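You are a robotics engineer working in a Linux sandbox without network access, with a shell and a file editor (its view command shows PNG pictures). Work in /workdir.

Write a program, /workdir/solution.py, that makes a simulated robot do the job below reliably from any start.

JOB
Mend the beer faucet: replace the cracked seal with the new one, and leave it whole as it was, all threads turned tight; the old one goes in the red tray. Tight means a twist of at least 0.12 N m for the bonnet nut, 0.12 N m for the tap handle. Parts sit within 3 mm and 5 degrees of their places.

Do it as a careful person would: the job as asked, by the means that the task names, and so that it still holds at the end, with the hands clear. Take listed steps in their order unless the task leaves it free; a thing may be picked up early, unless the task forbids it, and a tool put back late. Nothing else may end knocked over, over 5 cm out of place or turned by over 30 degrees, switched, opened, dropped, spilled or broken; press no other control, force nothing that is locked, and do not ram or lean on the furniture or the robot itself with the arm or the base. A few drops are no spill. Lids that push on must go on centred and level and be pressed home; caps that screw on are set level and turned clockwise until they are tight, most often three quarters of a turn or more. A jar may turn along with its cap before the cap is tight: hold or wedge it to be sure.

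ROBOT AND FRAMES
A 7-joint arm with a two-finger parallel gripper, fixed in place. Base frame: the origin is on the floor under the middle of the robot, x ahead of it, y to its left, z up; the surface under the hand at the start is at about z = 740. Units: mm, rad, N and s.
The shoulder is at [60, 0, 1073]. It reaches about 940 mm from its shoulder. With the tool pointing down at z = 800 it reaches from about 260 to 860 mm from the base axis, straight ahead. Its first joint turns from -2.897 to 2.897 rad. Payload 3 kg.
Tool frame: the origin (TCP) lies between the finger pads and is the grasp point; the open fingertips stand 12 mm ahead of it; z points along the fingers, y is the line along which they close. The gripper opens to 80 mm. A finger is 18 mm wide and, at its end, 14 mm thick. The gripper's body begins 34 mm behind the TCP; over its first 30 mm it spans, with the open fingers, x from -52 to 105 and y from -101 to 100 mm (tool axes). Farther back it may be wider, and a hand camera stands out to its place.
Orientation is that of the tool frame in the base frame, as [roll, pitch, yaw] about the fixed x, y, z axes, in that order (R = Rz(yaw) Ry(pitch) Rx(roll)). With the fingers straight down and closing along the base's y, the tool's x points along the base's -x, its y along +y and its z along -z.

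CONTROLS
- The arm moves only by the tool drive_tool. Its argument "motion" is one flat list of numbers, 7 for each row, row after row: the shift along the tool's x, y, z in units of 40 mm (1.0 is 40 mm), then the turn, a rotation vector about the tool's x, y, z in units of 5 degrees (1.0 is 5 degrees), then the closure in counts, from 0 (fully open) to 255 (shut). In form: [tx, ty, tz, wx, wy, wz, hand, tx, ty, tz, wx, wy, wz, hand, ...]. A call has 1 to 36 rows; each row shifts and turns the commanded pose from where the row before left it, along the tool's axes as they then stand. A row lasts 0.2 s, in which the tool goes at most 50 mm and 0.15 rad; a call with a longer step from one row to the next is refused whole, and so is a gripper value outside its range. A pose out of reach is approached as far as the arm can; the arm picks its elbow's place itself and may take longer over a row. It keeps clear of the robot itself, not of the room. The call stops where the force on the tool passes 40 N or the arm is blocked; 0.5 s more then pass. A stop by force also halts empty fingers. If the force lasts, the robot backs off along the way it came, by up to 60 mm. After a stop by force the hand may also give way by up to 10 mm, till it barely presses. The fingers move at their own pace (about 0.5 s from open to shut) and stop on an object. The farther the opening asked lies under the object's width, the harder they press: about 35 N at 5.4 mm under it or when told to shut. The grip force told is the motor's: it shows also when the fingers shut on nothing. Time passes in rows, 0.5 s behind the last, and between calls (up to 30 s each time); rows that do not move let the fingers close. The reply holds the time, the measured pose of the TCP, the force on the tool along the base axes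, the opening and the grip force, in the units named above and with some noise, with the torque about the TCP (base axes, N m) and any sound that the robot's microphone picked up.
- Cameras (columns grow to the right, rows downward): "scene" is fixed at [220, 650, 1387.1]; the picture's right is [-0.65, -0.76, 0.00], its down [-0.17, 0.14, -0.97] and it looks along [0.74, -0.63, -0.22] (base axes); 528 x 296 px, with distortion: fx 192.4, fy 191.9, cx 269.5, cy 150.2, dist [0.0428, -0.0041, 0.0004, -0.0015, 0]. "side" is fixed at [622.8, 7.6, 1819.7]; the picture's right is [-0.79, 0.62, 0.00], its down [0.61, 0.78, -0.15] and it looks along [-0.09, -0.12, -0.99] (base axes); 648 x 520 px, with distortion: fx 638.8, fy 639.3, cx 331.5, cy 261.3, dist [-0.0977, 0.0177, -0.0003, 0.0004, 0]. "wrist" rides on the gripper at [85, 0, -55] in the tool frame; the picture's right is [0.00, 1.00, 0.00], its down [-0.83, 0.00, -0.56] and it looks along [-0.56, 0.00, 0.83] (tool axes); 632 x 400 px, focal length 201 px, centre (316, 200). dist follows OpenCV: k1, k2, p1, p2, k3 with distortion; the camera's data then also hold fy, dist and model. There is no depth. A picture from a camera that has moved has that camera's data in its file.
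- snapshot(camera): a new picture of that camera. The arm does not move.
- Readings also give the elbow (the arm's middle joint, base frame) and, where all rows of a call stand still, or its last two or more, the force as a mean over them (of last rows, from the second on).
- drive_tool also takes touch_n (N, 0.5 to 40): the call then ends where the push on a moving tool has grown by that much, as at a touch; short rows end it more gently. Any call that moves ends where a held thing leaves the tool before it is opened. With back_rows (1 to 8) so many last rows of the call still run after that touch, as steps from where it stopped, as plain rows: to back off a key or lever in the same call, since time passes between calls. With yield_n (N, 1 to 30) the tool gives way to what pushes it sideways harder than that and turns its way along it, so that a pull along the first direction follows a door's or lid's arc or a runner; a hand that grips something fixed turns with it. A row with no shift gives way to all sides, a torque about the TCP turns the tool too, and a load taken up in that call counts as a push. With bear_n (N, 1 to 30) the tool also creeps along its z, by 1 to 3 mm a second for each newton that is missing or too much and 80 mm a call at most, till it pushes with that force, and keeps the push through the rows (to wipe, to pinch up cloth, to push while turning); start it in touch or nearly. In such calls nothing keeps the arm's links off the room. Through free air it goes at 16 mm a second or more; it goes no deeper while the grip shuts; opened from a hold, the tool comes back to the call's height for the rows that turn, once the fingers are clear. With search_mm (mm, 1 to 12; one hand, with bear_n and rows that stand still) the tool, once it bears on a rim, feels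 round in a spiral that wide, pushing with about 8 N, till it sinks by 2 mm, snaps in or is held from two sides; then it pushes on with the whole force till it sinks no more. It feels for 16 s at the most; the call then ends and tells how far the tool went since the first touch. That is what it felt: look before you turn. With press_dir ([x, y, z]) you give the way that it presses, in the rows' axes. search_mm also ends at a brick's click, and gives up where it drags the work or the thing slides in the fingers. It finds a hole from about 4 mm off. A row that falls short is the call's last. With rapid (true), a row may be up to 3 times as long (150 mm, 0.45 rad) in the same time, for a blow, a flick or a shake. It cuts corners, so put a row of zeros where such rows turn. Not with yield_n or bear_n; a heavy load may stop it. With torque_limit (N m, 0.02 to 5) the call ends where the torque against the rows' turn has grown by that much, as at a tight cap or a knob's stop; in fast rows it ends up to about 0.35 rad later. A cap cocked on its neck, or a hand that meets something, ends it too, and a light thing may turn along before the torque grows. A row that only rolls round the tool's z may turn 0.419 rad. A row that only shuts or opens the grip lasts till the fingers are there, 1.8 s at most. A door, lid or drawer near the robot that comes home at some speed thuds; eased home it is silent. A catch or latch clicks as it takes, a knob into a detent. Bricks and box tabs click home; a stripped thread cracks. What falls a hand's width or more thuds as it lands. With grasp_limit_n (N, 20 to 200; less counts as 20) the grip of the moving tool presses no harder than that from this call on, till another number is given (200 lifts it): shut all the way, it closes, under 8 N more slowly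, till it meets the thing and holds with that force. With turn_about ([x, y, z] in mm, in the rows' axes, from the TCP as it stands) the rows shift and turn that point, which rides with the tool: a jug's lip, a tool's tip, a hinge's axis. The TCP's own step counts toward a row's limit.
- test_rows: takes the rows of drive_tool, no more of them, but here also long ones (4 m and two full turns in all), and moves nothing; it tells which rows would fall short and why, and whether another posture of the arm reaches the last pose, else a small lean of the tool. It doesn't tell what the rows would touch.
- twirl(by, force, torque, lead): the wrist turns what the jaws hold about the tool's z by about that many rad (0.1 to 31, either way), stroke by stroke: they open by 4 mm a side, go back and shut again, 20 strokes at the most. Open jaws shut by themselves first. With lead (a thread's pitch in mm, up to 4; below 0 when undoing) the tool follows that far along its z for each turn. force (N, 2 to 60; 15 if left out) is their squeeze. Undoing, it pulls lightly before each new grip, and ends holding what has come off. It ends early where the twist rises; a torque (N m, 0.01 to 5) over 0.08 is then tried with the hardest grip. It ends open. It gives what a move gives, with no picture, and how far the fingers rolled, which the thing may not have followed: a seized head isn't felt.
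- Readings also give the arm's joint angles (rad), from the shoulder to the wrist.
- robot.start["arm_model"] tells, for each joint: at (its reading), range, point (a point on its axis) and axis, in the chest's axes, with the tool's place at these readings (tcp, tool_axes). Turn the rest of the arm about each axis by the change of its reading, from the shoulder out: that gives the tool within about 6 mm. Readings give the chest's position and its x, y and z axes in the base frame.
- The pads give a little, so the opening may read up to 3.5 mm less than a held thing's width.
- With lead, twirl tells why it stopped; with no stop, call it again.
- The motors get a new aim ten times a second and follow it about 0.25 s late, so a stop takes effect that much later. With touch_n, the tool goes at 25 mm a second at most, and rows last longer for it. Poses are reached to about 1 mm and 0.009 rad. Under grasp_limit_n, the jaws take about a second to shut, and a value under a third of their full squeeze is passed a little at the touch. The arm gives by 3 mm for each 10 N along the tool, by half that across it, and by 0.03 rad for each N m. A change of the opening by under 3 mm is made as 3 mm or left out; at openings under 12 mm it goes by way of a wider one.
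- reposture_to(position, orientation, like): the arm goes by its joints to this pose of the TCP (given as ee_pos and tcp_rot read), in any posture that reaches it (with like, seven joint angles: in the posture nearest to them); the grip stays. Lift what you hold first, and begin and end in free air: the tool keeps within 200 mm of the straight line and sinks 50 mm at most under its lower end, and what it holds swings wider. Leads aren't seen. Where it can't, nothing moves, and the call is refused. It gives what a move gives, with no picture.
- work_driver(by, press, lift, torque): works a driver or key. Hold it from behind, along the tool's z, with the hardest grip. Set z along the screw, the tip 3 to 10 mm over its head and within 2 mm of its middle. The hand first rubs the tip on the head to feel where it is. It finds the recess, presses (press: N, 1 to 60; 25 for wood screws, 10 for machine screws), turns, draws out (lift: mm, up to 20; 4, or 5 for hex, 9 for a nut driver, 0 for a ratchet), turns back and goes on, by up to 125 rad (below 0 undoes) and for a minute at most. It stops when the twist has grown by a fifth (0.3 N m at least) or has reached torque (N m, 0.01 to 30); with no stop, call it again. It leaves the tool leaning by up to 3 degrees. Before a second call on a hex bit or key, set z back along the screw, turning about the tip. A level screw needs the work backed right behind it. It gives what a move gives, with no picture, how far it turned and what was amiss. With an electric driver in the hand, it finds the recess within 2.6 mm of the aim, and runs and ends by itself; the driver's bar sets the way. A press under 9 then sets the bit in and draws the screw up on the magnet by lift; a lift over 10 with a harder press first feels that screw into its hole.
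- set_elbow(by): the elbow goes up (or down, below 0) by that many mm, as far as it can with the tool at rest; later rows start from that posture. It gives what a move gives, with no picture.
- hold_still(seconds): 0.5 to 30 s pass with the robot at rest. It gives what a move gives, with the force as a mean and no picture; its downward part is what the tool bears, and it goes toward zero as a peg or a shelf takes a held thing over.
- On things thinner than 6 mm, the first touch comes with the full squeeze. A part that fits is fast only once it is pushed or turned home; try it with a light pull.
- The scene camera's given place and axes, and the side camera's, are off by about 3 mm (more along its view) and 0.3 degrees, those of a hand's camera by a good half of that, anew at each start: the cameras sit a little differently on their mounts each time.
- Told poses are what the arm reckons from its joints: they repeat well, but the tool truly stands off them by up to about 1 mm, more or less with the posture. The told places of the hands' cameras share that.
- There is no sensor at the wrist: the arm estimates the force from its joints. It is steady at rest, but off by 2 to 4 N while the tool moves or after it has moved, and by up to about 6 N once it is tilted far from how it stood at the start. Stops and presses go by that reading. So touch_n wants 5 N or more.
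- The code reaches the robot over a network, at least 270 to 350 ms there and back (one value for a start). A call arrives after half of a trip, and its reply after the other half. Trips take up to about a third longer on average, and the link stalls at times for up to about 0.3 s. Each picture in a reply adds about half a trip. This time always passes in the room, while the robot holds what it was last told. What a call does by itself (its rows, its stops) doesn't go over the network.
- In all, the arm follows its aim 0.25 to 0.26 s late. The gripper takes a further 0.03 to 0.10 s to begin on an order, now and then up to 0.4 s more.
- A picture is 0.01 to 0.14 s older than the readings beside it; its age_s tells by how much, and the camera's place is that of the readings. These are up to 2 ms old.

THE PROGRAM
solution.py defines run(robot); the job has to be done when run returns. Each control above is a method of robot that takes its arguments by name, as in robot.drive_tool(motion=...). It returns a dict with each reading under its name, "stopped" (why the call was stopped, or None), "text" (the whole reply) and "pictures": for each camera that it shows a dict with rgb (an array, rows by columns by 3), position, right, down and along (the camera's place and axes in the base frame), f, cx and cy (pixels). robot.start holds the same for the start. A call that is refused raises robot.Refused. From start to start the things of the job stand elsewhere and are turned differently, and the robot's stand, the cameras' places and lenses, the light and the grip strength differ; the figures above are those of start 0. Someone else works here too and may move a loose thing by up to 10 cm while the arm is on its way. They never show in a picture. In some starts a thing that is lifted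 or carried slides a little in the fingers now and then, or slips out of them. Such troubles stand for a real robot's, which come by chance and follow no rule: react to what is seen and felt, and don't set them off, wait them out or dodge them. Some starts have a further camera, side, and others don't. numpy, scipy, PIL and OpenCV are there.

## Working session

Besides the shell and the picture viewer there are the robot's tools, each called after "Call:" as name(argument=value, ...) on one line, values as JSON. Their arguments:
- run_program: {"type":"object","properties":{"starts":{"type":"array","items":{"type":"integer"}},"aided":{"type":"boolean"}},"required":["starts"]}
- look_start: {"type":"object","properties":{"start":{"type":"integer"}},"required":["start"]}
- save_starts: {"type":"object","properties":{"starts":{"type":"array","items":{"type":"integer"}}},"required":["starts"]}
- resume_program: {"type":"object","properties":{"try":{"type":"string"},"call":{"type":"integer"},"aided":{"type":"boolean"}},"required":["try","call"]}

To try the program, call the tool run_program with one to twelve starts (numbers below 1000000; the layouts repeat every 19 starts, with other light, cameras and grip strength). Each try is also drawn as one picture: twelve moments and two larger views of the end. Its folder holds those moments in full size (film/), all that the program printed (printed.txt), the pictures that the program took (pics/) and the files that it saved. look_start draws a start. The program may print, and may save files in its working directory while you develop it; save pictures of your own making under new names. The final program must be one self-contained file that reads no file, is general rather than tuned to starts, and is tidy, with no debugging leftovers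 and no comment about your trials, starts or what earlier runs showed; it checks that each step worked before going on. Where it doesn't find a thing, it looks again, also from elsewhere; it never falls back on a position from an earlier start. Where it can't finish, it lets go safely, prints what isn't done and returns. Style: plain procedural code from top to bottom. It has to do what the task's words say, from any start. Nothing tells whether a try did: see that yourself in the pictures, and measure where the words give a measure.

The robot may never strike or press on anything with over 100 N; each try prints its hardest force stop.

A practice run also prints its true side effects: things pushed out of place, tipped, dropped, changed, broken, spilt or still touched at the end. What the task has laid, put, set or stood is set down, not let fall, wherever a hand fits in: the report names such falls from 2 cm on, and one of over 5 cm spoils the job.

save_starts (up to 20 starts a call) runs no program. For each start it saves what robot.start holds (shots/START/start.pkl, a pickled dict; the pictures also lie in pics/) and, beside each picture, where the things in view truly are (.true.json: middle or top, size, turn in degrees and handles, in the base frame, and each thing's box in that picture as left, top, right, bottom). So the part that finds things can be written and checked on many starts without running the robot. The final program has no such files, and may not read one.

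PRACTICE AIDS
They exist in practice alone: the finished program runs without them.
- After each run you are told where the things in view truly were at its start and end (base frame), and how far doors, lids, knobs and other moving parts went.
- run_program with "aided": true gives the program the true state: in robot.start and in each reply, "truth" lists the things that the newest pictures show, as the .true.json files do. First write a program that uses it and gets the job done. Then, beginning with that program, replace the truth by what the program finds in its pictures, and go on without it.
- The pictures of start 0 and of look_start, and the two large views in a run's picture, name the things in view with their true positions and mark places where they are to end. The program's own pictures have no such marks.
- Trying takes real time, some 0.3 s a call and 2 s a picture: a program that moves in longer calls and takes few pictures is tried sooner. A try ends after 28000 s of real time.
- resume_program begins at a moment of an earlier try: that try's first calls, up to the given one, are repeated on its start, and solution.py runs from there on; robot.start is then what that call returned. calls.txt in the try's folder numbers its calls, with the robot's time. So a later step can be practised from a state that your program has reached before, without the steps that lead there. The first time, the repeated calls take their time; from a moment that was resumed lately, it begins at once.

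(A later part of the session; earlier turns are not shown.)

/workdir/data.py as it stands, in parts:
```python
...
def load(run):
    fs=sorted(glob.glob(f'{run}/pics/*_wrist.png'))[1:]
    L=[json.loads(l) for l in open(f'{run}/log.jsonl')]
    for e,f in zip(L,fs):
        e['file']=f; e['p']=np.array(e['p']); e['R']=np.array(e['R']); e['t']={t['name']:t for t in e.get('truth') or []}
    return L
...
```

```bash
cd /workdir && cp dev.py solution.py && cp dev.py dev_v3.py && python -c "import solution" && cat summ.py && cat show.py && cat ev6.py && ls runs | tail -30
```

```text
import sys, re, glob, json, numpy as np
for d in sorted(sum([glob.glob(a) for a in sys.argv[1:]],[]),key=lambda d:(d.split('_')[0],int(d.split('start')[1]))):
    T=open(d+'/trace.txt').read().split('\n'); o=[]; m={}
    for l in T:
        w=l.split()
        if l.startswith('## top'): o.append('t'+w[-1])
        elif l.startswith('## slide'): o.append(f'S{w[-3][0]}{float(w[-2]):.1f}'+('' if w[-1]=='True' else '!'))
        elif l.startswith('## tight'): o.append(f'T{float(w[-1]):.1f}')
        elif l.startswith('## level'): o.append(f'L{float(w[-2]):.1f}')
        elif l.startswith('## axis'):
            x=[float(a) for a in re.findall(r'-?\d+\.?\d*',l)]
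            if np.hypot(*x[:2])>1.5 or x[3]<3 or x[4]>0.4: o.append(f'A{np.hypot(*x[:2]):.1f}/{x[3]:.0f}/{x[4]:.1f}')
        elif 'it sank and' in l: o.append('srch')
        elif l.startswith('## ring'): o.append('r'+w[-1])
        elif l.startswith('##'): o.append('['+l[3:].replace('TROUBLE the ','').replace('stopped in row','')[:40]+']')
        elif l.startswith('route') and w[1]!='0': o.append('MAST'+w[1])
        elif l.startswith('  fit'): m.setdefault(w[1],[]).append(float(w[-1]))
    ev=[]; last={}; hand={}
    for e in map(json.loads,open(d+'/log.jsonl')):
        for t in e['truth'] or []:
            if 'centre' not in t: continue
            c=np.array(t['centre']); n=t['name']
            if e['held']==n:
                h=np.array(e['R']).T@(c-e['p'])
                if n in hand and (np.linalg.norm(h-hand[n][0])>2.3 or abs(t['tilt']-hand[n][1])>3): ev.append(f"SLID {n} {np.round(h-hand[n][0],1)} tilt {t['tilt']}")
                elif n not in hand and (t['tilt']>3 or abs(h[0])>2.5): ev.append(f"ASKEW {n} {np.round(h,1)} tilt {t['tilt']}")
                hand[n]=(h,t['tilt']); last.pop(n,None)
            else:
                hand.pop(n,None)
                if n in last and np.linalg.norm(c-last[n])>8: ev.append(f"MOVED {n} {np.linalg.norm(c-last[n]):.0f} @{e['n']}{e['tag']} tilt {t.get('tilt')}")
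                last[n]=c
    print(d.split('start')[1],' '.join(o),'| stem',min(m.get('stem',[9])),*ev)
import sys, data, subprocess
# show.py out scale cols crop run:n run:n ...
fs=[]
for a in sys.argv[5:]:
    r,n=a.split(':'); L=data.load('runs/'+r)
    fs+=[e['file'] for e in L if str(e['n']) in n.split(',') or e['tag'] in n.split(',')]
subprocess.run(['python3','mg.py',*sys.argv[1:5],*fs])
from ev3 import *
from dev import *
import re,cv2
def replay(r,upto):
    L=data.load(r); bot=Record(lens=np.zeros(3),bench_colour=None,bumps=[],places={},held=None)
    def V(e):
        bot.R,bot.lens,bot.width,bot.held=e['R'],np.array(e['lens']),e['w'],e['held']
        return describe(bot,data.pic(e))
    view=V([e for e in L if e['tag']=='first'][-1])
    bare=(ground_in(view)[0]==BARE)&(radius(CELLS)>250)&(radius(CELLS)<1000)
    bare=largest(ndimage.binary_opening(ndimage.binary_closing(bare),iterations=6)); px=project(view,CELLS[bare])
    bot.bench_colour=np.median(read(view.hue,px,0)),np.median(read(view.sat,px,0))
    map_bench(bot,[V(e) for e in L if e['tag']=='survey'][-3:])
    bot.axis=at([e['t']['bonnet nut']['centre'] for e in L if 'bonnet nut' in e['t']][0],0)
    bot.front=bearing(bot.axis)+float(re.search(r'front (\S+)',open(r+'/trace.txt').read())[1])
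    for e in L:
        if e['n']<=upto and e['tag'] in('high','spot','tray'): update_ground(bot,V(e))
    return bot,L,V
if __name__=='__main__':
    ims=[]
    for r in sorted(glob.glob('runs/02[45]_*')):
        L=data.load(r); h=[e for e in L if e['tag']=='gripped' and e['held']=='new seal'] or [e for e in L if e['tag']=='hover' and 'new seal' in e['t']]
        e=h[0]; bot,L,V=replay(r,e['n']); t=e['t']['new seal']; foot=at(t['centre'],t['foot_top_z'][0])
        if '237' in r: continue
        dev.log=lambda *a:print(r[-3:],*a)
        R,lean=hand_pose(bot,foot,NEW_SEAL); dev.log=lambda *a:None
        i,j=cell_of(foot); col=np.array([(200,200,200),(40,110,130),(40,120,20),(30,30,220)],np.uint8)
        im=cv2.resize(col[bot.ground[i-40:i+41,j-40:j+41]],None,fx=4,fy=4,interpolation=0)
        for box in ([(-52,-101),(105,-101),(105,101),(-52,101)],[(-9,14),(9,14),(9,28),(-9,28)],[(-9,-14),(9,-14),(9,-28),(-9,-28)]):
            P=np.array([(foot+R@[x,y,0]-CELLS[i-40,j-40])[1::-1]+2 for x,y in box]).astype(np.int32); cv2.polylines(im,[P],True,(255,0,0),1)
        cv2.putText(im,r[-3:],(3,14),0,.5,(0,0,0),1); ims.append(im)
    cv2.imwrite('v/a.png',np.vstack([np.hstack(ims[k:k+4]) for k in (0,4,8)]))
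023_start1933
023_start1941
023_start1964
023_start3
024_start211
024_start3
025_start228
025_start229
025_start231
025_start232
025_start233
025_start234
025_start235
025_start236
025_start237
025_start238
025_start239
025_start240
026_start228
026_start229
026_start231
026_start234
026_start237
026_start238
026_start241
026_start242
026_start243
026_start244
026_start245
026_start246
```

Call:
run_program(starts=[228,237,242,3,112,244], aided=true)

```text
start 228: the program ran to its end; ended at 887 s after 516 calls; force stops 0; side effects: none; picture: runs/027_start228/film.png
truly, at the start (base frame, mm): new seal middle [702.0, 25.0, 750.0], turned 121.0 degrees; bonnet nut middle [647.0, -138.0, 857.0], turned -135.0 degrees; tap handle middle [647.0, -138.0, 923.0], turned -135.0 degrees; faucet scrap top [460.0, -269.0, 744.0], turned -135.0 degrees
truly, at the end (base frame, mm): new seal middle [649.0, -139.0, 859.0], turned 104.0 degrees; bonnet nut middle [649.0, -139.0, 858.0], turned 57.0 degrees; tap handle middle [649.0, -139.0, 924.0], turned 118.0 degrees; cracked seal middle [464.0, -269.0, 748.0], turned -133.0 degrees; faucet scrap top [460.0, -269.0, 744.0], turned -135.0 degrees; beer faucet middle [631.0, -156.0, 819.0], turned -136.0 degrees; faucet leaflet middle [810.0, -251.0, 873.0], turned -134.0 degrees; red tray middle [460.0, -269.0, 752.0], turned -135.0 degrees; table football ball middle [536.0, -371.0, 761.0], turned 125.0 degrees; bar mat middle [774.0, 69.0, 743.0], turned -140.0 degrees; odds dish middle [536.0, -371.0, 749.0], turned -145.0 degrees
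STOP 470.7 stopped in row 10: it sank and bears again, or is held from two sides; the commanded pose is now the measured one
STOP 789.8 stopped in row 10: it sank and bears again, or is held from two sides; the commanded pose is now the measured one
The faucet is mended.

start 237: the program ran to its end; ended at 840 s after 514 calls; force stops 0; side effects: none; picture: runs/027_start237/film.png
truly, at the start (base frame, mm): new seal middle [187.0, 685.0, 750.0], turned -144.0 degrees; bonnet nut middle [350.0, 647.0, 857.0], turned -45.0 degrees; tap handle middle [350.0, 647.0, 923.0], turned -45.0 degrees; faucet scrap top [481.0, 460.0, 744.0], turned -45.0 degrees
truly, at the end (base frame, mm): new seal middle [351.0, 648.0, 859.0], turned 94.0 degrees; bonnet nut middle [351.0, 648.0, 858.0], turned -152.0 degrees; tap handle middle [351.0, 648.0, 924.0], turned -173.0 degrees; cracked seal middle [486.0, 466.0, 748.0], turned 7.0 degrees; faucet scrap top [481.0, 460.0, 744.0], turned -45.0 degrees; beer faucet middle [368.0, 630.0, 819.0], turned -45.0 degrees; faucet leaflet middle [499.0, 790.0, 873.0], turned -45.0 degrees; red tray middle [481.0, 460.0, 752.0], turned -45.0 degrees; bar mat middle [144.0, 753.0, 743.0], turned -17.0 degrees; table football ball middle [637.0, 461.0, 761.0], turned -140.0 degrees
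STOP 549.8 stopped in row 10: it sank and bears again, or is held from two sides; the commanded pose is now the measured one
The faucet is mended.

start 242: the program ran to its end; ended at 863 s after 521 calls; force stops 0; side effects: none; picture: runs/027_start242/film.png
truly, at the start (base frame, mm): new seal middle [190.0, 659.0, 744.0], turned 115.0 degrees; bonnet nut middle [315.0, 682.0, 857.0], turned -45.0 degrees; tap handle middle [315.0, 682.0, 923.0], turned -45.0 degrees; faucet scrap top [445.0, 495.0, 744.0], turned -45.0 degrees
truly, at the end (base frame, mm): new seal middle [315.0, 684.0, 859.0], turned 116.0 degrees; bonnet nut middle [315.0, 683.0, 857.0], turned -161.0 degrees; tap handle middle [315.0, 683.0, 924.0], turned -178.0 degrees; cracked seal middle [449.0, 498.0, 748.0], turned -46.0 degrees; faucet scrap top [446.0, 495.0, 744.0], turned -45.0 degrees; beer faucet middle [333.0, 666.0, 819.0], turned -45.0 degrees; faucet leaflet middle [456.0, 836.0, 873.0], turned -47.0 degrees; bar mat middle [152.0, 803.0, 743.0], turned -45.0 degrees; red tray middle [446.0, 495.0, 752.0], turned -45.0 degrees; table football ball middle [585.0, 513.0, 761.0], turned -137.0 degrees; odds dish middle [585.0, 513.0, 749.0], turned -47.0 degrees
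STOP 559.8 stopped in row 10: it sank and bears again, or is held from two sides; the commanded pose is now the measured one
The faucet is mended.

start 3: the program ran to its end; ended at 870 s after 524 calls; force stops 0; side effects: none; picture: runs/027_start3/film.png
truly, at the start (base frame, mm): new seal middle [48.0, 604.0, 744.0], turned -143.0 degrees; bonnet nut middle [173.0, 612.0, 857.0], turned -45.0 degrees; tap handle middle [173.0, 612.0, 923.0], turned -45.0 degrees; faucet scrap top [304.0, 424.0, 744.0], turned -45.0 degrees
truly, at the end (base frame, mm): new seal middle [173.0, 615.0, 859.0], turned -149.0 degrees; bonnet nut middle [173.0, 614.0, 858.0], turned -174.0 degrees; tap handle middle [173.0, 614.0, 924.0], turned 154.0 degrees; cracked seal middle [314.0, 432.0, 748.0], turned 7.0 degrees; faucet scrap top [304.0, 424.0, 744.0], turned -45.0 degrees; beer faucet middle [191.0, 597.0, 819.0], turned -45.0 degrees; faucet leaflet middle [301.0, 790.0, 873.0], turned -45.0 degrees; bar mat middle [11.0, 732.0, 743.0], turned -45.0 degrees; red tray middle [304.0, 424.0, 752.0], turned -45.0 degrees; table football ball middle [467.0, 447.0, 761.0], turned -133.0 degrees
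The faucet is mended.

start 112: the program ran to its end; ended at 927 s after 527 calls; force stops 0; side effects: none; picture: runs/027_start112/film.png
truly, at the start (base frame, mm): new seal middle [38.0, 649.0, 750.0], turned 151.0 degrees; bonnet nut middle [279.0, 647.0, 857.0], turned -45.0 degrees; tap handle middle [279.0, 647.0, 923.0], turned -45.0 degrees; faucet scrap top [410.0, 460.0, 744.0], turned -45.0 degrees
truly, at the end (base frame, mm): new seal middle [279.0, 650.0, 859.0], turned 103.0 degrees; bonnet nut middle [279.0, 649.0, 858.0], turned -144.0 degrees; tap handle middle [279.0, 649.0, 924.0], turned 168.0 degrees; cracked seal middle [412.0, 465.0, 748.0], turned 12.0 degrees; faucet scrap top [410.0, 460.0, 744.0], turned -45.0 degrees; beer faucet middle [297.0, 632.0, 819.0], turned -45.0 degrees; faucet leaflet middle [404.0, 802.0, 873.0], turned -44.0 degrees; red tray middle [410.0, 460.0, 752.0], turned -45.0 degrees; bar mat middle [45.0, 747.0, 743.0], turned -42.0 degrees; table football ball middle [564.0, 539.0, 761.0], turned -154.0 degrees; odds dish middle [564.0, 539.0, 749.0], turned -64.0 degrees
STOP 7.4 stopped in row 7: the arm was blocked (arm near the robot's body); the commanded pose is now the measured one
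Trying to find the faucet: the arm was stopped: stopped in row 7: the arm was blocked (arm near the robot's body); the commanded pose is now the measured one.
The faucet is mended.

start 244: the program ran to its end; ended at 1061 s after 653 calls; force stops 0; side effects: none; picture: runs/027_start244/film.png
truly, at the start (base frame, mm): new seal middle [523.0, 660.0, 750.0], turned 102.0 degrees; bonnet nut middle [605.0, 410.0, 857.0], turned -90.0 degrees; tap handle middle [605.0, 410.0, 923.0], turned -90.0 degrees; faucet scrap top [565.0, 185.0, 744.0], turned -90.0 degrees
truly, at the end (base frame, mm): new seal middle [605.0, 411.0, 859.0], turned 79.0 degrees; bonnet nut middle [605.0, 412.0, 858.0], turned 133.0 degrees; tap handle middle [464.0, 471.0, 752.0], turned 60.0 degrees; cracked seal middle [568.0, 185.0, 748.0], turned -8.0 degrees; faucet scrap top [565.0, 185.0, 744.0], turned -90.0 degrees; red tray middle [565.0, 185.0, 752.0], turned -90.0 degrees; beer faucet middle [605.0, 387.0, 819.0], turned -90.0 degrees; table football ball middle [723.0, 159.0, 761.0], turned -162.0 degrees; odds dish middle [723.0, 159.0, 749.0], turned -72.0 degrees; faucet leaflet middle [794.0, 451.0, 873.0], turned -90.0 degrees
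STOP 367.2 stopped in row 5: the held thing left the tool; the commanded pose is now the measured one
Trying to take off the cracked seal: the cracked seal slipped out of the fingers.
STOP 791.4 stopped in row 10: it sank and bears again, or is held from two sides; the commanded pose is now the measured one
STOP 797.5 stopped in row 10: it sank and bears again, or is held from two sides; the commanded pose is now the measured one
STOP 811.3 stopped in row 10: it sank and bears again, or is held from two sides; the commanded pose is now the measured one
STOP 817.5 stopped in row 10: it sank and bears again, or is held from two sides; the commanded pose is now the measured one
Trying to screw the tap handle tight: the tap handle does not go onto the stem.
Trying to screw the tap handle tight: the tap handle has slid in the fingers.
STOP 902.0 stopped in row 4: the held thing left the tool; the commanded pose is now the measured one
Trying to screw the tap handle tight: the tap handle slipped out of the fingers.
no match at hover tap handle
Trying to screw the tap handle tight: the tap handle was not found.
no match at hover tap handle
Trying to screw the tap handle tight: the tap handle was not found.
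Not done: screw the tap handle tight
```

```bash
cd /workdir && python summ.py 'runs/027_*'; grep -n -A12 "route" runs/027_start112/trace.txt | cut -c1-220 | head -40; cat data.py
```

```text
3 MAST1 r0.27 t0.4 t-0.2 t-0.1 L-0.2 Ss-0.3 t-0.3 Sn-0.4 T0.0 t-0.1 Sh0.8 T0.1 t0.4 | stem 0.7
112 MAST1 [STOP 7.4  7: the arm was blocked (arm ne] [arm was stopped:  7: the arm was blocked] MAST1 r0.18 t1.0 t0.3 t0.4 L0.2 Ss0.7 t0.5 Sn-0.5 T0.4 t0.6 Sh0.6 T0.2 t1.0 | stem 0.93
228 r0.04 t1.2 t0.8 t0.7 L0.6 Ss39.4 srch srch Ss-0.3 t0.6 Sn-0.1 T-0.2 t0.8 Sh8.7 srch srch Sh0.4 T0.4 t1.3 | stem 0.55
237 r0.08 t1.0 t0.5 t0.5 L0.4 Ss0.4 t0.4 A0.3/2/0.0 Sn23.6 srch srch Sn-0.5 T0.2 t0.4 Sh0.5 T0.1 t1.0 | stem 0.48
242 r0.25 t0.8 t0.2 t0.1 L0.3 Ss0.3 t0.2 Sn23.9 srch srch Sn-0.3 T0.2 t0.3 Sh0.3 T0.2 t0.9 | stem 0.76
244 r0.21 t0.9 t0.7 t0.6 [STOP 367.2  5: the held thing left the t] [cracked seal slipped out of the fingers] t0.7 L2.7 Ss2.0 t0.3 Sn-0.1 T-0.1 t0.6 Sh12.8 srch srch Sh12.8 srch srch Sh12.8 Sh12.8 srch srch Sh12.8 srch srch Sh12.8 [tap handle does not go onto the stem] Sh18.6 [tap handle has slid in the fingers] [STOP 902.0  4: the held thing left the t] [tap handle slipped out of the fingers] [no match at hover tap handle] [tap handle was not found] [no match at hover tap handle] [tap handle was not found] | stem 0.69 SLID tap handle [-0.2  0.3 12.5] tilt 1 SLID tap handle [ 0.1 -1.5  6.3] tilt 3
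2:route 1
3-    t4.7 p[-338.5, 364.1, 1250.1] r[-3.138, -0.001, -1.143] F[-0.1, -0.9, -0.5] Tz-0.04 w79.9 q7 0.098 
4-    t7.4 p[-402.4, 289.9, 1386.8] r[-3.14, 0.48, -0.834] F[-0.7, -1.4, 0.0] Tz0.06 w79.9 q7 -0.257 stopped in row 7: the arm was blocked (arm near the robot's body); the commanded pose is now the measured one
5-## STOP 7.4 stopped in row 7: the arm was blocked (arm near the robot's body); the commanded pose is now the measured one
6-## TROUBLE the arm was stopped: stopped in row 7: the arm was blocked (arm near the robot's body); the commanded pose is now the measured one
7:route 1
8-    t10.4 p[-337.4, 364.9, 1249.4] r[-3.14, -0.002, -1.146] F[-1.9, -0.4, -0.3] Tz0.02 w79.9 q7 -0.093 
9-    t14.9 p[-493.3, 79.0, 1700.8] r[2.19, 1.565, -1.096] F[-0.6, -0.8, 0.5] Tz0.12 w79.9 q7 -0.604 
10-    t17.4 p[-236.0, 43.4, 1748.5] r[-0.924, 1.568, 2.086] F[-1.0, -1.6, 1.6] Tz0.07 w79.9 q7 -0.632 
11-    t22.0 p[222.9, 249.8, 1750.5] r[-0.459, 1.567, 0.539] F[0.2, -4.1, -1.8] Tz0.48 w79.9 q7 -0.36 
12-    t26.5 p[239.1, 465.3, 1189.9] r[3.138, -0.206, -1.944] F[0.5, -1.3, -0.5] Tz0.2 w79.9 q7 -0.04 
13-    t27.6 p[240.4, 466.2, 1189.8] r[3.138, -0.195, -1.935] F[0.5, -0.6, -1.0] Tz0.2 w79.9 q7 -0.051 
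14-  LOOK 1 first new seal [38.0, 649.0, 750.0] 0; bonnet nut [279.0, 647.0, 857.0] 0; tap handle [279.0, 647.0, 923.0] 0;
15-    t30.4 p[101.2, 589.3, 1128.8] r[-3.138, -0.307, -1.646] F[1.1, -1.2, -1.6] Tz0.01 w79.9 q7 0.201 
16-  LOOK 2 survey new seal [38.0, 649.0, 750.0] 0; bonnet nut [279.0, 647.0, 857.0] 0; tap handle [279.0, 647.0, 923.0] 0;
17-    t33.0 p[288.7, 544.5, 1130.7] r[3.138, -0.297, -1.962] F[-0.9, -0.7, -0.8] Tz0.05 w79.9 q7 0.145 
18-  LOOK 3 survey new seal [38.0, 649.0, 750.0] 0; bonnet nut [279.0, 647.0, 857.0] 0; tap handle [279.0, 647.0, 923.0] 0;
19-    t35.6 p[452.0, 438.9, 1130.3] r[3.14, -0.297, -2.304] F[-0.5, -0.4, -1.0] Tz0.02 w79.9 q7 0.127 
import json, glob, numpy as np, cv2, pickle
def load(run):
    fs=sorted(glob.glob(f'{run}/pics/*_wrist.png'))[1:]
    L=[json.loads(l) for l in open(f'{run}/log.jsonl')]
    for e,f in zip(L,fs):
        e['file']=f; e['p']=np.array(e['p']); e['R']=np.array(e['R']); e['t']={t['name']:t for t in e.get('truth') or []}
    return L
def pic(e):
    j=json.load(open(e['file'][:-4]+'.json'))
    d={k:(np.array(v) if isinstance(v,list) else v) for k,v in j.items()}
    d['rgb']=cv2.imread(e['file'])[...,::-1].copy(); return d
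RUNS=[r for r in sorted(glob.glob('runs/016_start2*'))]
```

```bash
cd /workdir && cat mg.py && grep -n "LOOK" runs/027_start244/trace.txt | tail -32 | cut -c1-200
```

```text
import sys, cv2, numpy as np
# usage: mg.py out scale cols [x0,y0,x1,y1] files...
out, sc, cols = sys.argv[1], float(sys.argv[2]), int(sys.argv[3])
fs = sys.argv[4:]; crop=None
if ',' in fs[0]: crop=[int(x) for x in fs[0].split(',')]; fs=fs[1:]
ims=[]
for f in fs:
    im=cv2.imread(f)
    if crop: im=im[crop[1]:crop[3],crop[0]:crop[2]]
    im=cv2.resize(im,None,fx=sc,fy=sc,interpolation=cv2.INTER_CUBIC)
    if ims: im=cv2.resize(im,ims[0].shape[1::-1])
    cv2.putText(im,'/'.join([f.split('/')[-3][-11:],f.split('/')[-1][:-4]]) if f.count('/')>1 else f,(3,14),0,0.45,(0,255,255),1)
    ims.append(im)
while len(ims)%cols: ims.append(np.zeros_like(ims[0]))
cv2.imwrite(out,np.vstack([np.hstack(ims[j:j+cols]) for j in range(0,len(ims),cols)]))
756:  LOOK 84 high new seal [605.0, 411.0, 859.0] 0; bonnet nut [605.0, 412.0, 858.0] 0; tap handle [464.0, 471.0, 752.0] 87; cracked seal [568.0, 185.0, 748.0] 0;
760:  LOOK 85 high new seal [605.0, 411.0, 859.0] 0; bonnet nut [605.0, 412.0, 858.0] 0; tap handle [464.0, 471.0, 752.0] 87;
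764:  LOOK 86 high new seal [605.0, 411.0, 859.0] 0; bonnet nut [605.0, 412.0, 858.0] 0; tap handle [464.0, 471.0, 752.0] 87;
768:  LOOK 87 high new seal [605.0, 411.0, 859.0] 0; bonnet nut [605.0, 412.0, 858.0] 0; tap handle [464.0, 471.0, 752.0] 87; cracked seal [568.0, 185.0, 748.0] 0;
772:  LOOK 88 high new seal [605.0, 411.0, 859.0] 0; bonnet nut [605.0, 412.0, 858.0] 0; tap handle [464.0, 471.0, 752.0] 87; cracked seal [568.0, 185.0, 748.0] 0;
775:  LOOK 89 high new seal [605.0, 411.0, 859.0] 0; bonnet nut [605.0, 412.0, 858.0] 0; tap handle [464.0, 471.0, 752.0] 87; cracked seal [568.0, 185.0, 748.0] 0;
779:  LOOK 90 high new seal [605.0, 411.0, 859.0] 0; bonnet nut [605.0, 412.0, 858.0] 0; tap handle [464.0, 471.0, 752.0] 87; cracked seal [568.0, 185.0, 748.0] 0;
785:  LOOK 91 handle new seal [605.0, 411.0, 859.0] 0; bonnet nut [605.0, 412.0, 858.0] 0; tap handle [464.0, 471.0, 752.0] 87; cracked seal [568.0, 185.0, 748.0] 0;
788:  LOOK 92 stem new seal [605.0, 411.0, 859.0] 0; bonnet nut [605.0, 412.0, 858.0] 0; tap handle [464.0, 471.0, 752.0] 87; cracked seal [568.0, 185.0, 748.0] 0;
791:  LOOK 93 stem new seal [605.0, 411.0, 859.0] 0; bonnet nut [605.0, 412.0, 858.0] 0; tap handle [464.0, 471.0, 752.0] 87;
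794:  LOOK 94 stem new seal [605.0, 411.0, 859.0] 0; bonnet nut [605.0, 412.0, 858.0] 0; tap handle [464.0, 471.0, 752.0] 87; cracked seal [568.0, 185.0, 748.0] 0;
799:  LOOK 95 high new seal [605.0, 411.0, 859.0] 0; bonnet nut [605.0, 412.0, 858.0] 0; tap handle [464.0, 471.0, 752.0] 87;
805:  LOOK 96 hover new seal [605.0, 411.0, 859.0] 0; bonnet nut [605.0, 412.0, 858.0] 0; tap handle [464.0, 471.0, 752.0] 87;
810:  LOOK 97 high new seal [605.0, 411.0, 859.0] 0; bonnet nut [605.0, 412.0, 858.0] 0; tap handle [464.0, 471.0, 752.0] 87;
814:  LOOK 98 high new seal [605.0, 411.0, 859.0] 0; bonnet nut [605.0, 412.0, 858.0] 0; tap handle [464.0, 471.0, 752.0] 87; cracked seal [568.0, 185.0, 748.0] 0;
818:  LOOK 99 high new seal [605.0, 411.0, 859.0] 0; bonnet nut [605.0, 412.0, 858.0] 0; tap handle [464.0, 471.0, 752.0] 87; cracked seal [568.0, 185.0, 748.0] 0;
822:  LOOK 100 high new seal [605.0, 411.0, 859.0] 0; bonnet nut [605.0, 412.0, 858.0] 0; tap handle [464.0, 471.0, 752.0] 87; cracked seal [568.0, 185.0, 748.0] 0;
825:  LOOK 101 high new seal [605.0, 411.0, 859.0] 0; bonnet nut [605.0, 412.0, 858.0] 0; tap handle [464.0, 471.0, 752.0] 87; cracked seal [568.0, 185.0, 748.0] 0;
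829:  LOOK 102 high new seal [605.0, 411.0, 859.0] 0; bonnet nut [605.0, 412.0, 858.0] 0; tap handle [464.0, 471.0, 752.0] 87; cracked seal [568.0, 185.0, 748.0] 0;
833:  LOOK 103 high new seal [605.0, 411.0, 859.0] 0; bonnet nut [605.0, 412.0, 858.0] 0; tap handle [464.0, 471.0, 752.0] 87;
836:  LOOK 104 high new seal [605.0, 411.0, 859.0] 0; bonnet nut [605.0, 412.0, 858.0] 0; tap handle [464.0, 471.0, 752.0] 87;
840:  LOOK 105 high new seal [605.0, 411.0, 859.0] 0; bonnet nut [605.0, 412.0, 858.0] 0; tap handle [464.0, 471.0, 752.0] 87; cracked seal [568.0, 185.0, 748.0] 0;
844:  LOOK 106 high new seal [605.0, 411.0, 859.0] 0; bonnet nut [605.0, 412.0, 858.0] 0; tap handle [464.0, 471.0, 752.0] 87; cracked seal [568.0, 185.0, 748.0] 0;
848:  LOOK 107 high new seal [605.0, 411.0, 859.0] 0; bonnet nut [605.0, 412.0, 858.0] 0; tap handle [464.0, 471.0, 752.0] 87; cracked seal [568.0, 185.0, 748.0] 0;
852:  LOOK 108 high new seal [605.0, 411.0, 859.0] 0; bonnet nut [605.0, 412.0, 858.0] 0; tap handle [464.0, 471.0, 752.0] 87; cracked seal [568.0, 185.0, 748.0] 0;
856:  LOOK 109 high new seal [605.0, 411.0, 859.0] 0; bonnet nut [605.0, 412.0, 858.0] 0; tap handle [464.0, 471.0, 752.0] 87;
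861:  LOOK 110 high new seal [605.0, 411.0, 859.0] 0; bonnet nut [605.0, 412.0, 858.0] 0; tap handle [464.0, 471.0, 752.0] 87;
865:  LOOK 111 high new seal [605.0, 411.0, 859.0] 0; bonnet nut [605.0, 412.0, 858.0] 0; tap handle [464.0, 471.0, 752.0] 87; cracked seal [568.0, 185.0, 748.0] 0;
868:  LOOK 112 high new seal [605.0, 411.0, 859.0] 0; bonnet nut [605.0, 412.0, 858.0] 0; tap handle [464.0, 471.0, 752.0] 87; cracked seal [568.0, 185.0, 748.0] 0;
871:  LOOK 113 high new seal [605.0, 411.0, 859.0] 0; bonnet nut [605.0, 412.0, 858.0] 0; tap handle [464.0, 471.0, 752.0] 87; cracked seal [568.0, 185.0, 748.0] 0;
875:  LOOK 114 high new seal [605.0, 411.0, 859.0] 0; bonnet nut [605.0, 412.0, 858.0] 0; tap handle [464.0, 471.0, 752.0] 87; cracked seal [568.0, 185.0, 748.0] 0;
880:  LOOK 115 done new seal [605.0, 411.0, 859.0] 0; bonnet nut [605.0, 412.0, 858.0] 0; tap handle [464.0, 471.0, 752.0] 87; cracked seal [568.0, 185.0, 748.0] 0;
```

View /workdir/runs/027_start244/film.png

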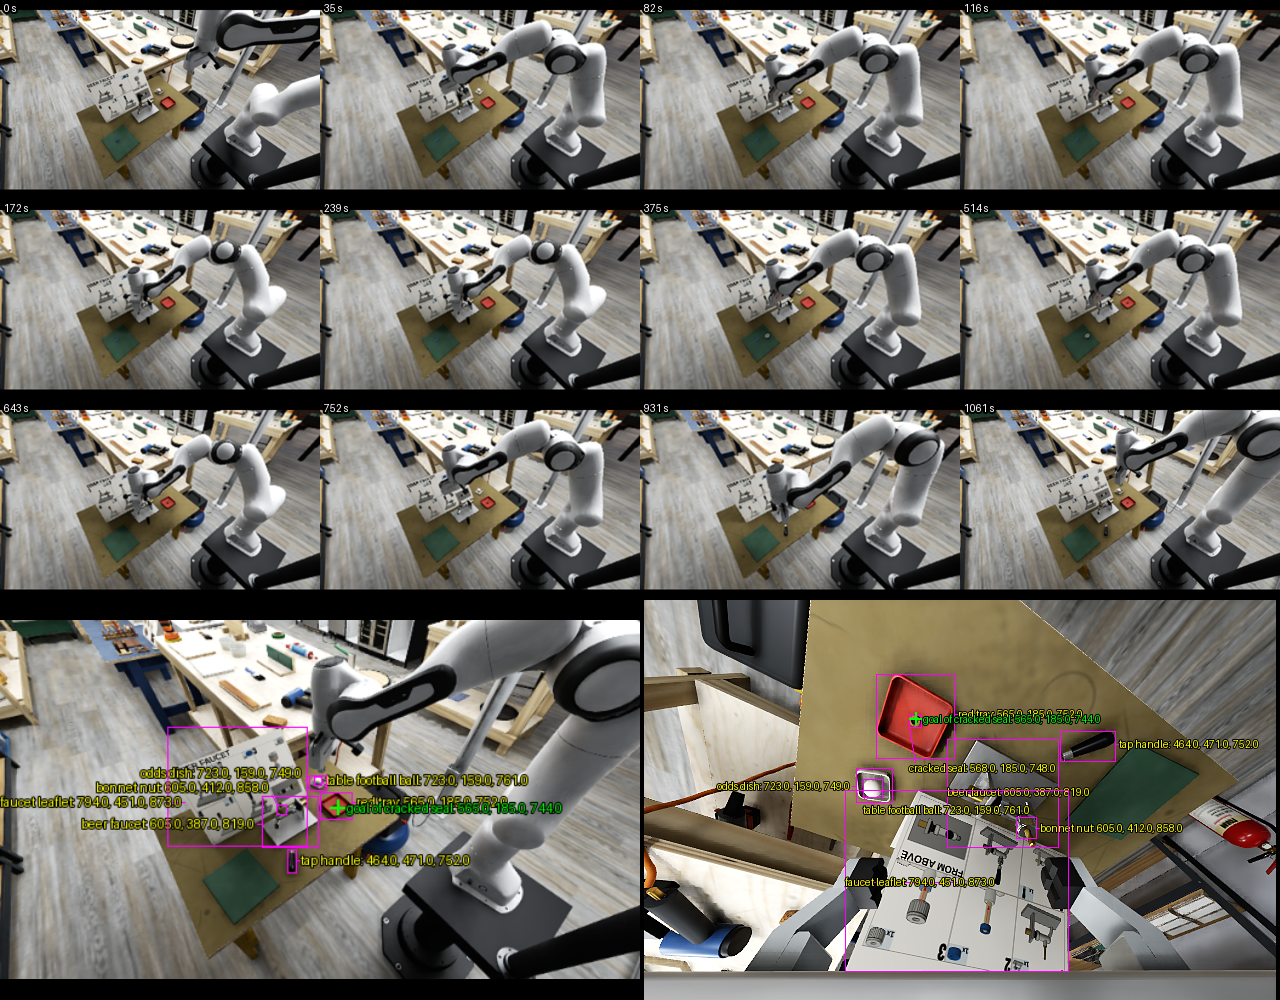

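```bash
cd /workdir && grep -n "left the tool" runs/027_start244/trace.txt | cut -c1-200; sed -n 672,745p runs/027_start244/trace.txt | cut -c1-170; python show.py v/a.png 1 2 0,0,632,400 027_start244:72,73,74,75,76,77,78,79
```

```text
279:    t367.2 p[605.4, 410.2, 896.7] r[3.142, 0.007, -3.1] F[0.4, 1.6, -0.2] Tz-0.1 w8.7 q7 0.668 stopped in row 5: the held thing left the tool; the commanded pose is now the measured one
280:## STOP 367.2 stopped in row 5: the held thing left the tool; the commanded pose is now the measured one
679:    t902.0 p[496.5, 439.8, 931.5] r[-3.14, -0.002, -3.052] F[0.1, 1.1, -0.3] Tz-0.13 w0.0 q7 0.78 stopped in row 4: the held thing left the tool; the commanded pose is now the measured one heard=t
680:## STOP 902.0 stopped in row 4: the held thing left the tool; the commanded pose is now the measured one
## TROUBLE the tap handle has slid in the fingers
    t894.1 p[605.6, 410.3, 990.4] r[-3.141, -0.002, -3.1] F[0.6, 2.8, -2.0] Tz0.01 w25.1 q7 0.658 
    t896.4 p[521.2, 448.9, 990.1] r[-3.141, 0.005, -2.369] F[0.4, 1.5, -0.4] Tz-0.29 w25.1 q7 0.089 
  LOOK 65 spot new seal [605.0, 411.0, 859.0] 0; bonnet nut [605.0, 412.0, 858.0] 0; tap handle [521.0, 448.0, 968.0] 3;
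  spot [496. 440. 740.] -0.7
  heading -0.7 12.52 11.12
    t899.0 p[496.4, 439.2, 990.4] r[-3.14, 0.0, -3.046] F[1.7, 0.6, -0.8] Tz-0.15 w25.1 q7 0.754 
    t902.0 p[496.5, 439.8, 931.5] r[-3.14, -0.002, -3.052] F[0.1, 1.1, -0.3] Tz-0.13 w0.0 q7 0.78 stopped in row 4: the held thing left the tool; the commanded pose is no
## STOP 902.0 stopped in row 4: the held thing left the tool; the commanded pose is now the measured one
## TROUBLE the tap handle slipped out of the fingers
    t903.2 p[496.4, 439.8, 931.5] r[-3.14, 0.0, -3.052] F[0.2, 1.1, -0.2] Tz-0.13 w16.0 q7 0.78 
    t904.6 p[496.0, 439.9, 989.5] r[-3.14, 0.0, -3.052] F[-1.1, 0.1, -0.1] Tz0.0 w16.0 q7 0.761 
    t906.1 p[496.1, 440.0, 996.7] r[3.141, 0.0, -3.052] F[-0.2, 0.1, 0.6] Tz-0.33 w79.9 q7 0.759 
    t907.7 p[606.7, 409.8, 995.5] r[-3.14, -0.005, -3.096] F[1.7, 1.9, -1.5] Tz-0.05 w79.9 q7 0.656 
  LOOK 66 handle new seal [605.0, 411.0, 859.0] 0; bonnet nut [605.0, 412.0, 858.0] 0; tap handle [464.0, 471.0, 752.0] 87; cracked seal [568.0, 185.0, 748.0] 0;
  fit tap handle [613.82 418.16 882.  ] off [7.69 7.92] dz -1.04 match 0.16
    t909.8 p[606.0, 410.4, 916.3] r[3.142, 0.007, 2.681] F[0.1, -0.8, 0.4] Tz-0.16 w79.9 q7 1.152 
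  LOOK 67 stem new seal [605.0, 411.0, 859.0] 0; bonnet nut [605.0, 412.0, 858.0] 0; tap handle [464.0, 471.0, 752.0] 87; cracked seal [568.0, 185.0, 748.0] 0;
  fit stem [605.61 410.45 898.  ] off [-0.51  0.22] dz 3.99 match 0.79
    t912.9 p[606.2, 410.2, 916.0] r[3.136, -0.002, -2.546] F[-0.7, 0.9, 1.3] Tz-0.17 w79.9 q7 0.161 
  LOOK 68 stem new seal [605.0, 411.0, 859.0] 0; bonnet nut [605.0, 412.0, 858.0] 0; tap handle [464.0, 471.0, 752.0] 87;
  fit stem [606.32 410.31 898.  ] off [0.2  0.07] dz 1.18 match 0.79
    t915.0 p[606.3, 410.5, 916.5] r[3.14, 0.003, -3.105] F[1.0, 1.5, -0.6] Tz0.11 w79.9 q7 0.682 
  LOOK 69 stem new seal [605.0, 411.0, 859.0] 0; bonnet nut [605.0, 412.0, 858.0] 0; tap handle [464.0, 471.0, 752.0] 87; cracked seal [568.0, 185.0, 748.0] 0;
  fit stem [599.93 409.95 898.  ] off [-6.19 -0.29] dz 0.07 match 0.85
## axis [0.05 0.04 0.  ] 3 0.1
    t917.1 p[606.4, 410.5, 989.6] r[3.14, 0.002, -3.1] F[0.8, 1.7, -0.4] Tz-0.03 w79.9 q7 0.665 
    t919.1 p[496.7, 439.3, 989.5] r[-3.136, 0.003, -2.351] F[2.4, -0.7, 1.0] Tz-0.17 w79.9 q7 0.087 
  LOOK 70 high new seal [605.0, 411.0, 859.0] 0; bonnet nut [605.0, 412.0, 858.0] 0; tap handle [464.0, 471.0, 752.0] 87; cracked seal [568.0, 185.0, 748.0] 0;
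  blob tap handle [541.68 257.5  789.2 ] 472.41 0.93
  blob tap handle [446.5  471.66 789.2 ] 522.93 0.67
    t920.8 p[446.6, 471.8, 990.7] r[3.14, -0.003, -2.262] F[0.3, -0.3, -0.1] Tz-0.07 w79.9 q7 0.094 
  LOOK 71 high new seal [605.0, 411.0, 859.0] 0; bonnet nut [605.0, 412.0, 858.0] 0; tap handle [464.0, 471.0, 752.0] 87; cracked seal [568.0, 185.0, 748.0] 0;
  blob tap handle [537.57 260.9  789.2 ] 431.98 0.79
  blob tap handle [443.52 474.58 789.2 ] 517.04 0.66
  heading 0.3 25.0 24.4
    t922.8 p[443.6, 475.1, 991.1] r[3.14, -0.003, -1.949] F[2.1, 0.9, -0.9] Tz-0.16 w48.0 q7 -0.201 
    t929.0 p[443.4, 475.2, 853.6] r[3.141, 0.003, -1.951] F[0.6, 0.3, -0.5] Tz-0.09 w48.0 q7 -0.112 
  LOOK 72 hover new seal [605.0, 411.0, 859.0] 0; bonnet nut [605.0, 412.0, 858.0] 0; tap handle [464.0, 471.0, 752.0] 87;
  fit tap handle [435.11 468.24 740.  ] off [-8.41 -6.35] dz 1.08 match 0.18
## no match at hover tap handle
    t931.1 p[443.8, 474.1, 990.5] r[3.14, 0.005, -1.951] F[0.8, 1.4, -0.8] Tz-0.1 w48.0 q7 -0.202 
    t932.6 p[443.7, 474.8, 990.9] r[3.139, -0.003, -2.253] F[-0.4, 0.9, -0.5] Tz-0.07 w79.9 q7 0.094 
  LOOK 73 high new seal [605.0, 411.0, 859.0] 0; bonnet nut [605.0, 412.0, 858.0] 0; tap handle [464.0, 471.0, 752.0] 87; cracked seal [568.0, 185.0, 748.0] 0;
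  blob tap handle [535.54 261.09 789.2 ] 398.59 0.77
  blob tap handle [439.87 476.78 789.2 ] 403.11 0.67
    t935.8 p[536.6, 260.6, 989.5] r[-3.138, 0.005, -2.637] F[1.8, 1.9, 0.8] Tz0.0 w79.9 q7 0.017 
  LOOK 74 high new seal [605.0, 411.0, 859.0] 0; bonnet nut [605.0, 412.0, 858.0] 0; tap handle [464.0, 471.0, 752.0] 87; cracked seal [568.0, 185.0, 748.0] 0;
  blob tap handle [453.93 446.13 789.2 ] 1005.44 0.94
  blob tap handle [823.46   6.57 789.2 ] 287.93 0.58
    t938.5 p[452.8, 447.0, 989.7] r[-3.138, -0.005, -2.292] F[-1.0, 0.8, 1.7] Tz-0.15 w79.9 q7 0.082 
  LOOK 75 high new seal [605.0, 411.0, 859.0] 0; bonnet nut [605.0, 412.0, 858.0] 0; tap handle [464.0, 471.0, 752.0] 87; cracked seal [568.0, 185.0, 748.0] 0;
  blob tap handle [536.28 258.17 789.2 ] 453.18 0.92
  blob tap handle [438.46 474.74 789.2 ] 370.11 0.69
    t940.3 p[436.9, 403.3, 990.5] r[3.133, 0.007, -2.321] F[2.7, 1.4, -0.2] Tz-0.1 w79.9 q7 0.028 
  LOOK 76 high new seal [605.0, 411.0, 859.0] 0; bonnet nut [605.0, 412.0, 858.0] 0; tap handle [464.0, 471.0, 752.0] 87; cracked seal [568.0, 185.0, 748.0] 0;
  blob tap handle [534.14 252.15 789.2 ] 391.38 0.91
    t943.6 p[533.7, 251.7, 990.5] r[-3.136, -0.002, -2.653] F[0.8, 1.5, -0.4] Tz-0.12 w79.9 q7 0.019 
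  LOOK 77 high new seal [605.0, 411.0, 859.0] 0; bonnet nut [605.0, 412.0, 858.0] 0; tap handle [464.0, 471.0, 752.0] 87; cracked seal [568.0, 185.0, 748.0] 0;
  blob tap handle [453.54 444.82 789.2 ] 1021.73 0.94
    t946.4 p[454.1, 445.4, 990.2] r[3.14, 0.002, -2.297] F[2.5, 2.0, 0.0] Tz0.0 w79.9 q7 0.079 
  LOOK 78 high new seal [605.0, 411.0, 859.0] 0; bonnet nut [605.0, 412.0, 858.0] 0; tap handle [464.0, 471.0, 752.0] 87; cracked seal [568.0, 185.0, 748.0] 0;
  blob tap handle [536.74 257.51 789.2 ] 435.63 0.91
  blob tap handle [438.74 474.43 789.2 ] 338.24 0.68
    t949.5 p[545.0, 567.5, 990.2] r[3.142, -0.003, -2.274] F[0.8, 1.9, -0.1] Tz-0.14 w79.9 q7 0.11 
  LOOK 79 high new seal [605.0, 411.0, 859.0] 0; bonnet nut [605.0, 412.0, 858.0] 0; tap handle [464.0, 471.0, 752.0] 87;
  blob tap handle [462.02 482.3  789.2 ] 927.31 0.57
    t952.4 p[461.4, 482.3, 989.8] r[-3.14, 0.001, -2.265] F[0.4, 1.2, -0.4] Tz-0.09 w79.9 q7 0.105 
  LOOK 80 high new seal [605.0, 411.0, 859.0] 0; bonnet nut [605.0, 412.0, 858.0] 0; tap handle [464.0, 471.0, 752.0] 87;
  blob tap handle [544.22 262.71 789.2 ] 363.97 0.61
  blob tap handle [447.08 474.19 789.2 ] 584.51 0.64
    t955.3 p[543.0, 262.9, 989.2] r[3.135, 0.004, -2.649] F[1.4, -0.6, -0.6] Tz-0.17 w79.9 q7 0.021 
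  LOOK 81 high new seal [605.0, 411.0, 859.0] 0; bonnet nut [605.0, 412.0, 858.0] 0; tap handle [464.0, 471.0, 752.0] 87; cracked seal [568.0, 185.0, 748.0] 0;
  blob tap handle [454.71 446.22 789.2 ] 1033.87 0.94
```

View /workdir/v/a.png

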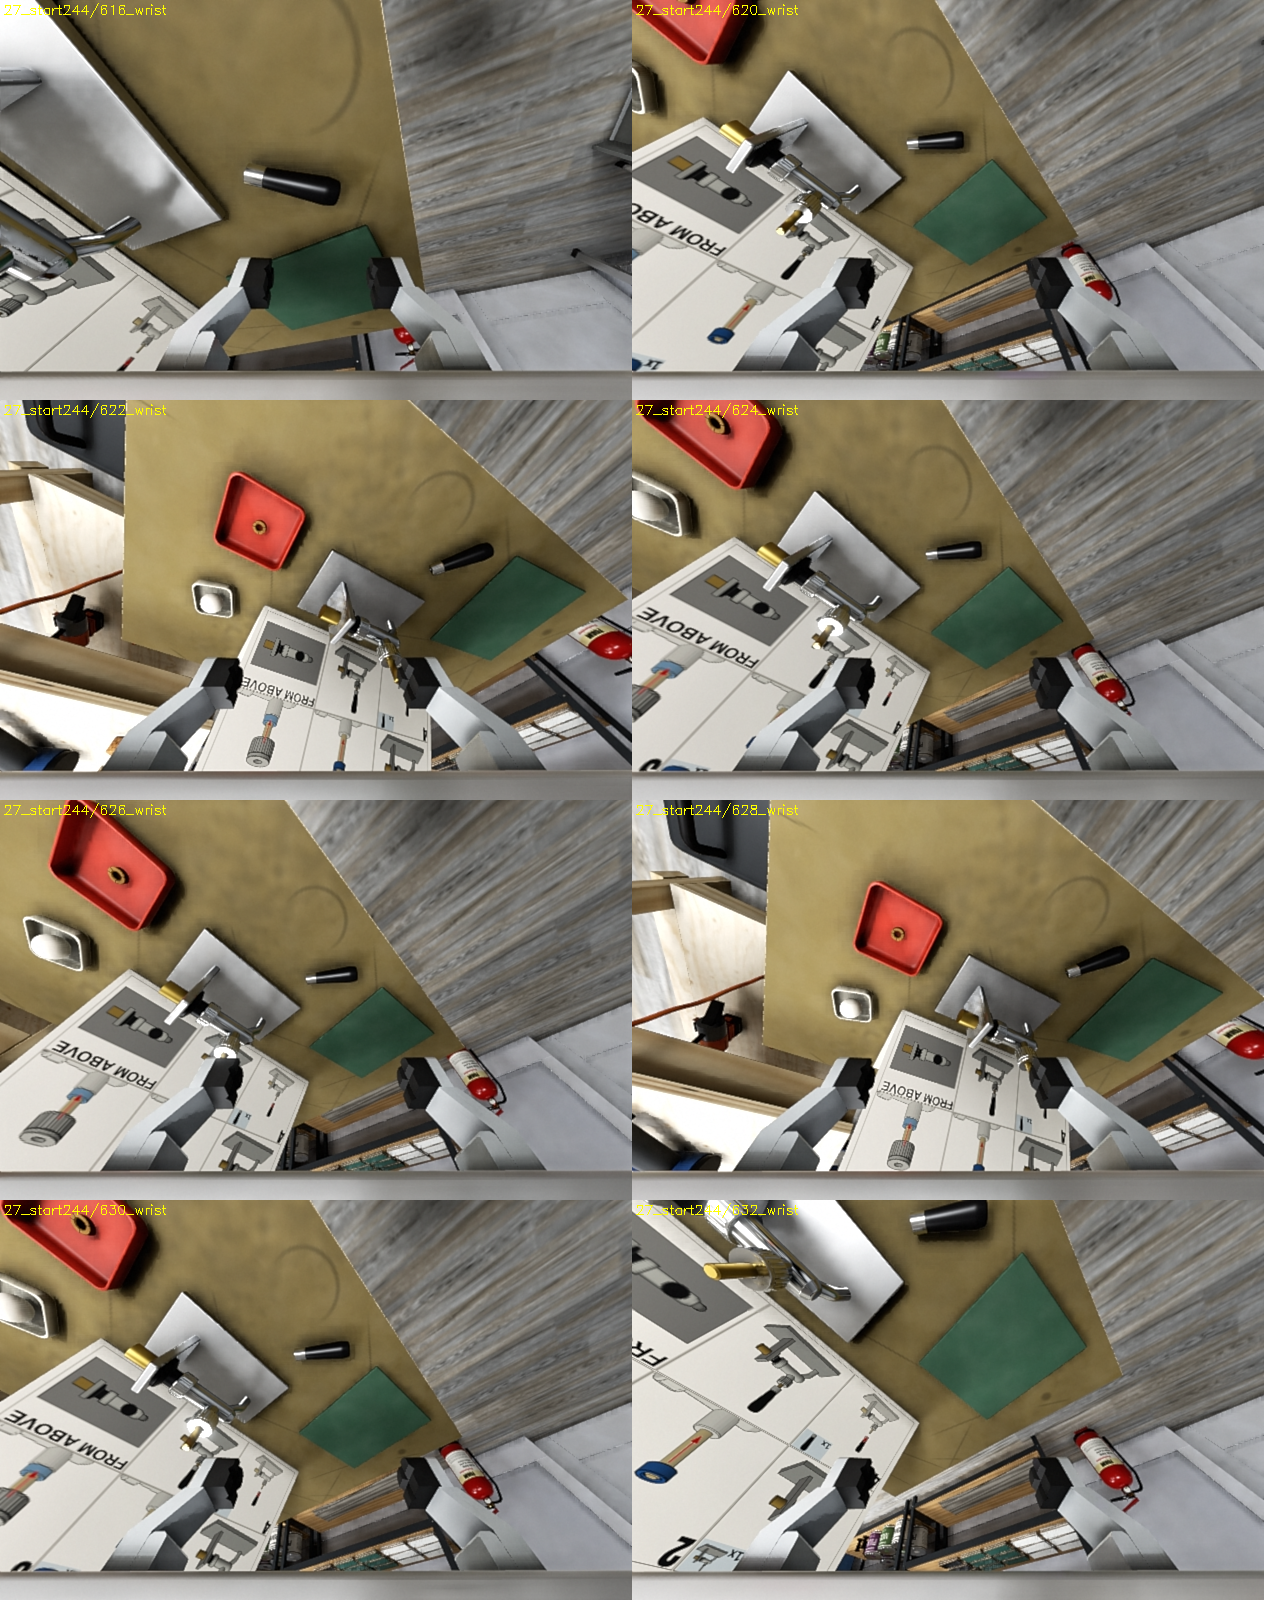

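```bash
cd /workdir && python - <<'E'
import data,glob
fs=[]
for r in sorted(glob.glob('runs/02[4-7]_*')):
    try: L=data.load(r)
    except Exception as e: continue
    for e in L:
        t=e['t'].get('bonnet nut')
        if t and t['tilt']>20 and e['tag'] in('hover',): print(r,e['n'],e['tag'],t['centre'],t['tilt'],e['p'])
    last={}
    for e in L:
        for n,t in e['t'].items():
            if n in('bonnet nut','tap handle','new seal','cracked seal') and t.get('tilt',0)>20 and not last.get(n): print('  FALLEN',r,e['n'],n,t['centre'],t['tilt']); last[n]=1
print(L[5]['t']['tap handle'])
E
```

```text
  FALLEN runs/025_start238 10 tap handle [124.0, 493.0, 752.0] 87
  FALLEN runs/026_start238 10 tap handle [-597.0, 220.0, 12.0] 87
  FALLEN runs/026_start241 66 tap handle [446.0, 166.0, 752.0] 87
  FALLEN runs/026_start243 35 bonnet nut [319.0, 567.0, 750.0] 180
  FALLEN runs/026_start244 24 new seal [482.0, 565.0, 750.0] 180
runs/026_start245 55 hover [308.0, 422.0, 750.0] 180 [309.1 421.5 853.4]
runs/026_start245 56 hover [308.0, 422.0, 750.0] 180 [306.6 419.5 793. ]
runs/026_start245 64 hover [62.0, 587.0, 750.0] 180 [ 63.  586.8 853.4]
runs/026_start245 67 hover [62.0, 587.0, 750.0] 180 [185.1 563.9 853.1]
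runs/026_start245 79 hover [62.0, 587.0, 750.0] 180 [184.6 562.2 852.3]
runs/026_start245 82 hover [62.0, 587.0, 750.0] 180 [ 62.5 586.6 853. ]
runs/026_start245 83 hover [62.0, 587.0, 750.0] 180 [ 61.4 585.6 793. ]
  FALLEN runs/026_start245 10 tap handle [175.0, 533.0, 752.0] 87
  FALLEN runs/026_start245 52 bonnet nut [308.0, 422.0, 750.0] 180
  FALLEN runs/027_start244 66 tap handle [464.0, 471.0, 752.0] 87
{'name': 'tap handle', 'centre': [173.0, 612.0, 923.0], 'size': [26.0, 26.0, 82.0], 'yaw': -45.0, 'tilt': 0, 'foot_top_z': [882.0, 964.0]}
```

```bash
cd /workdir && python show.py v/a.png 3 4 256,150,376,280 026_start245:56,83 027_start228:hover 027_start237:hover 027_start242:hover 027_start3:hover 027_start112:hover
```

```text
(no output)
```

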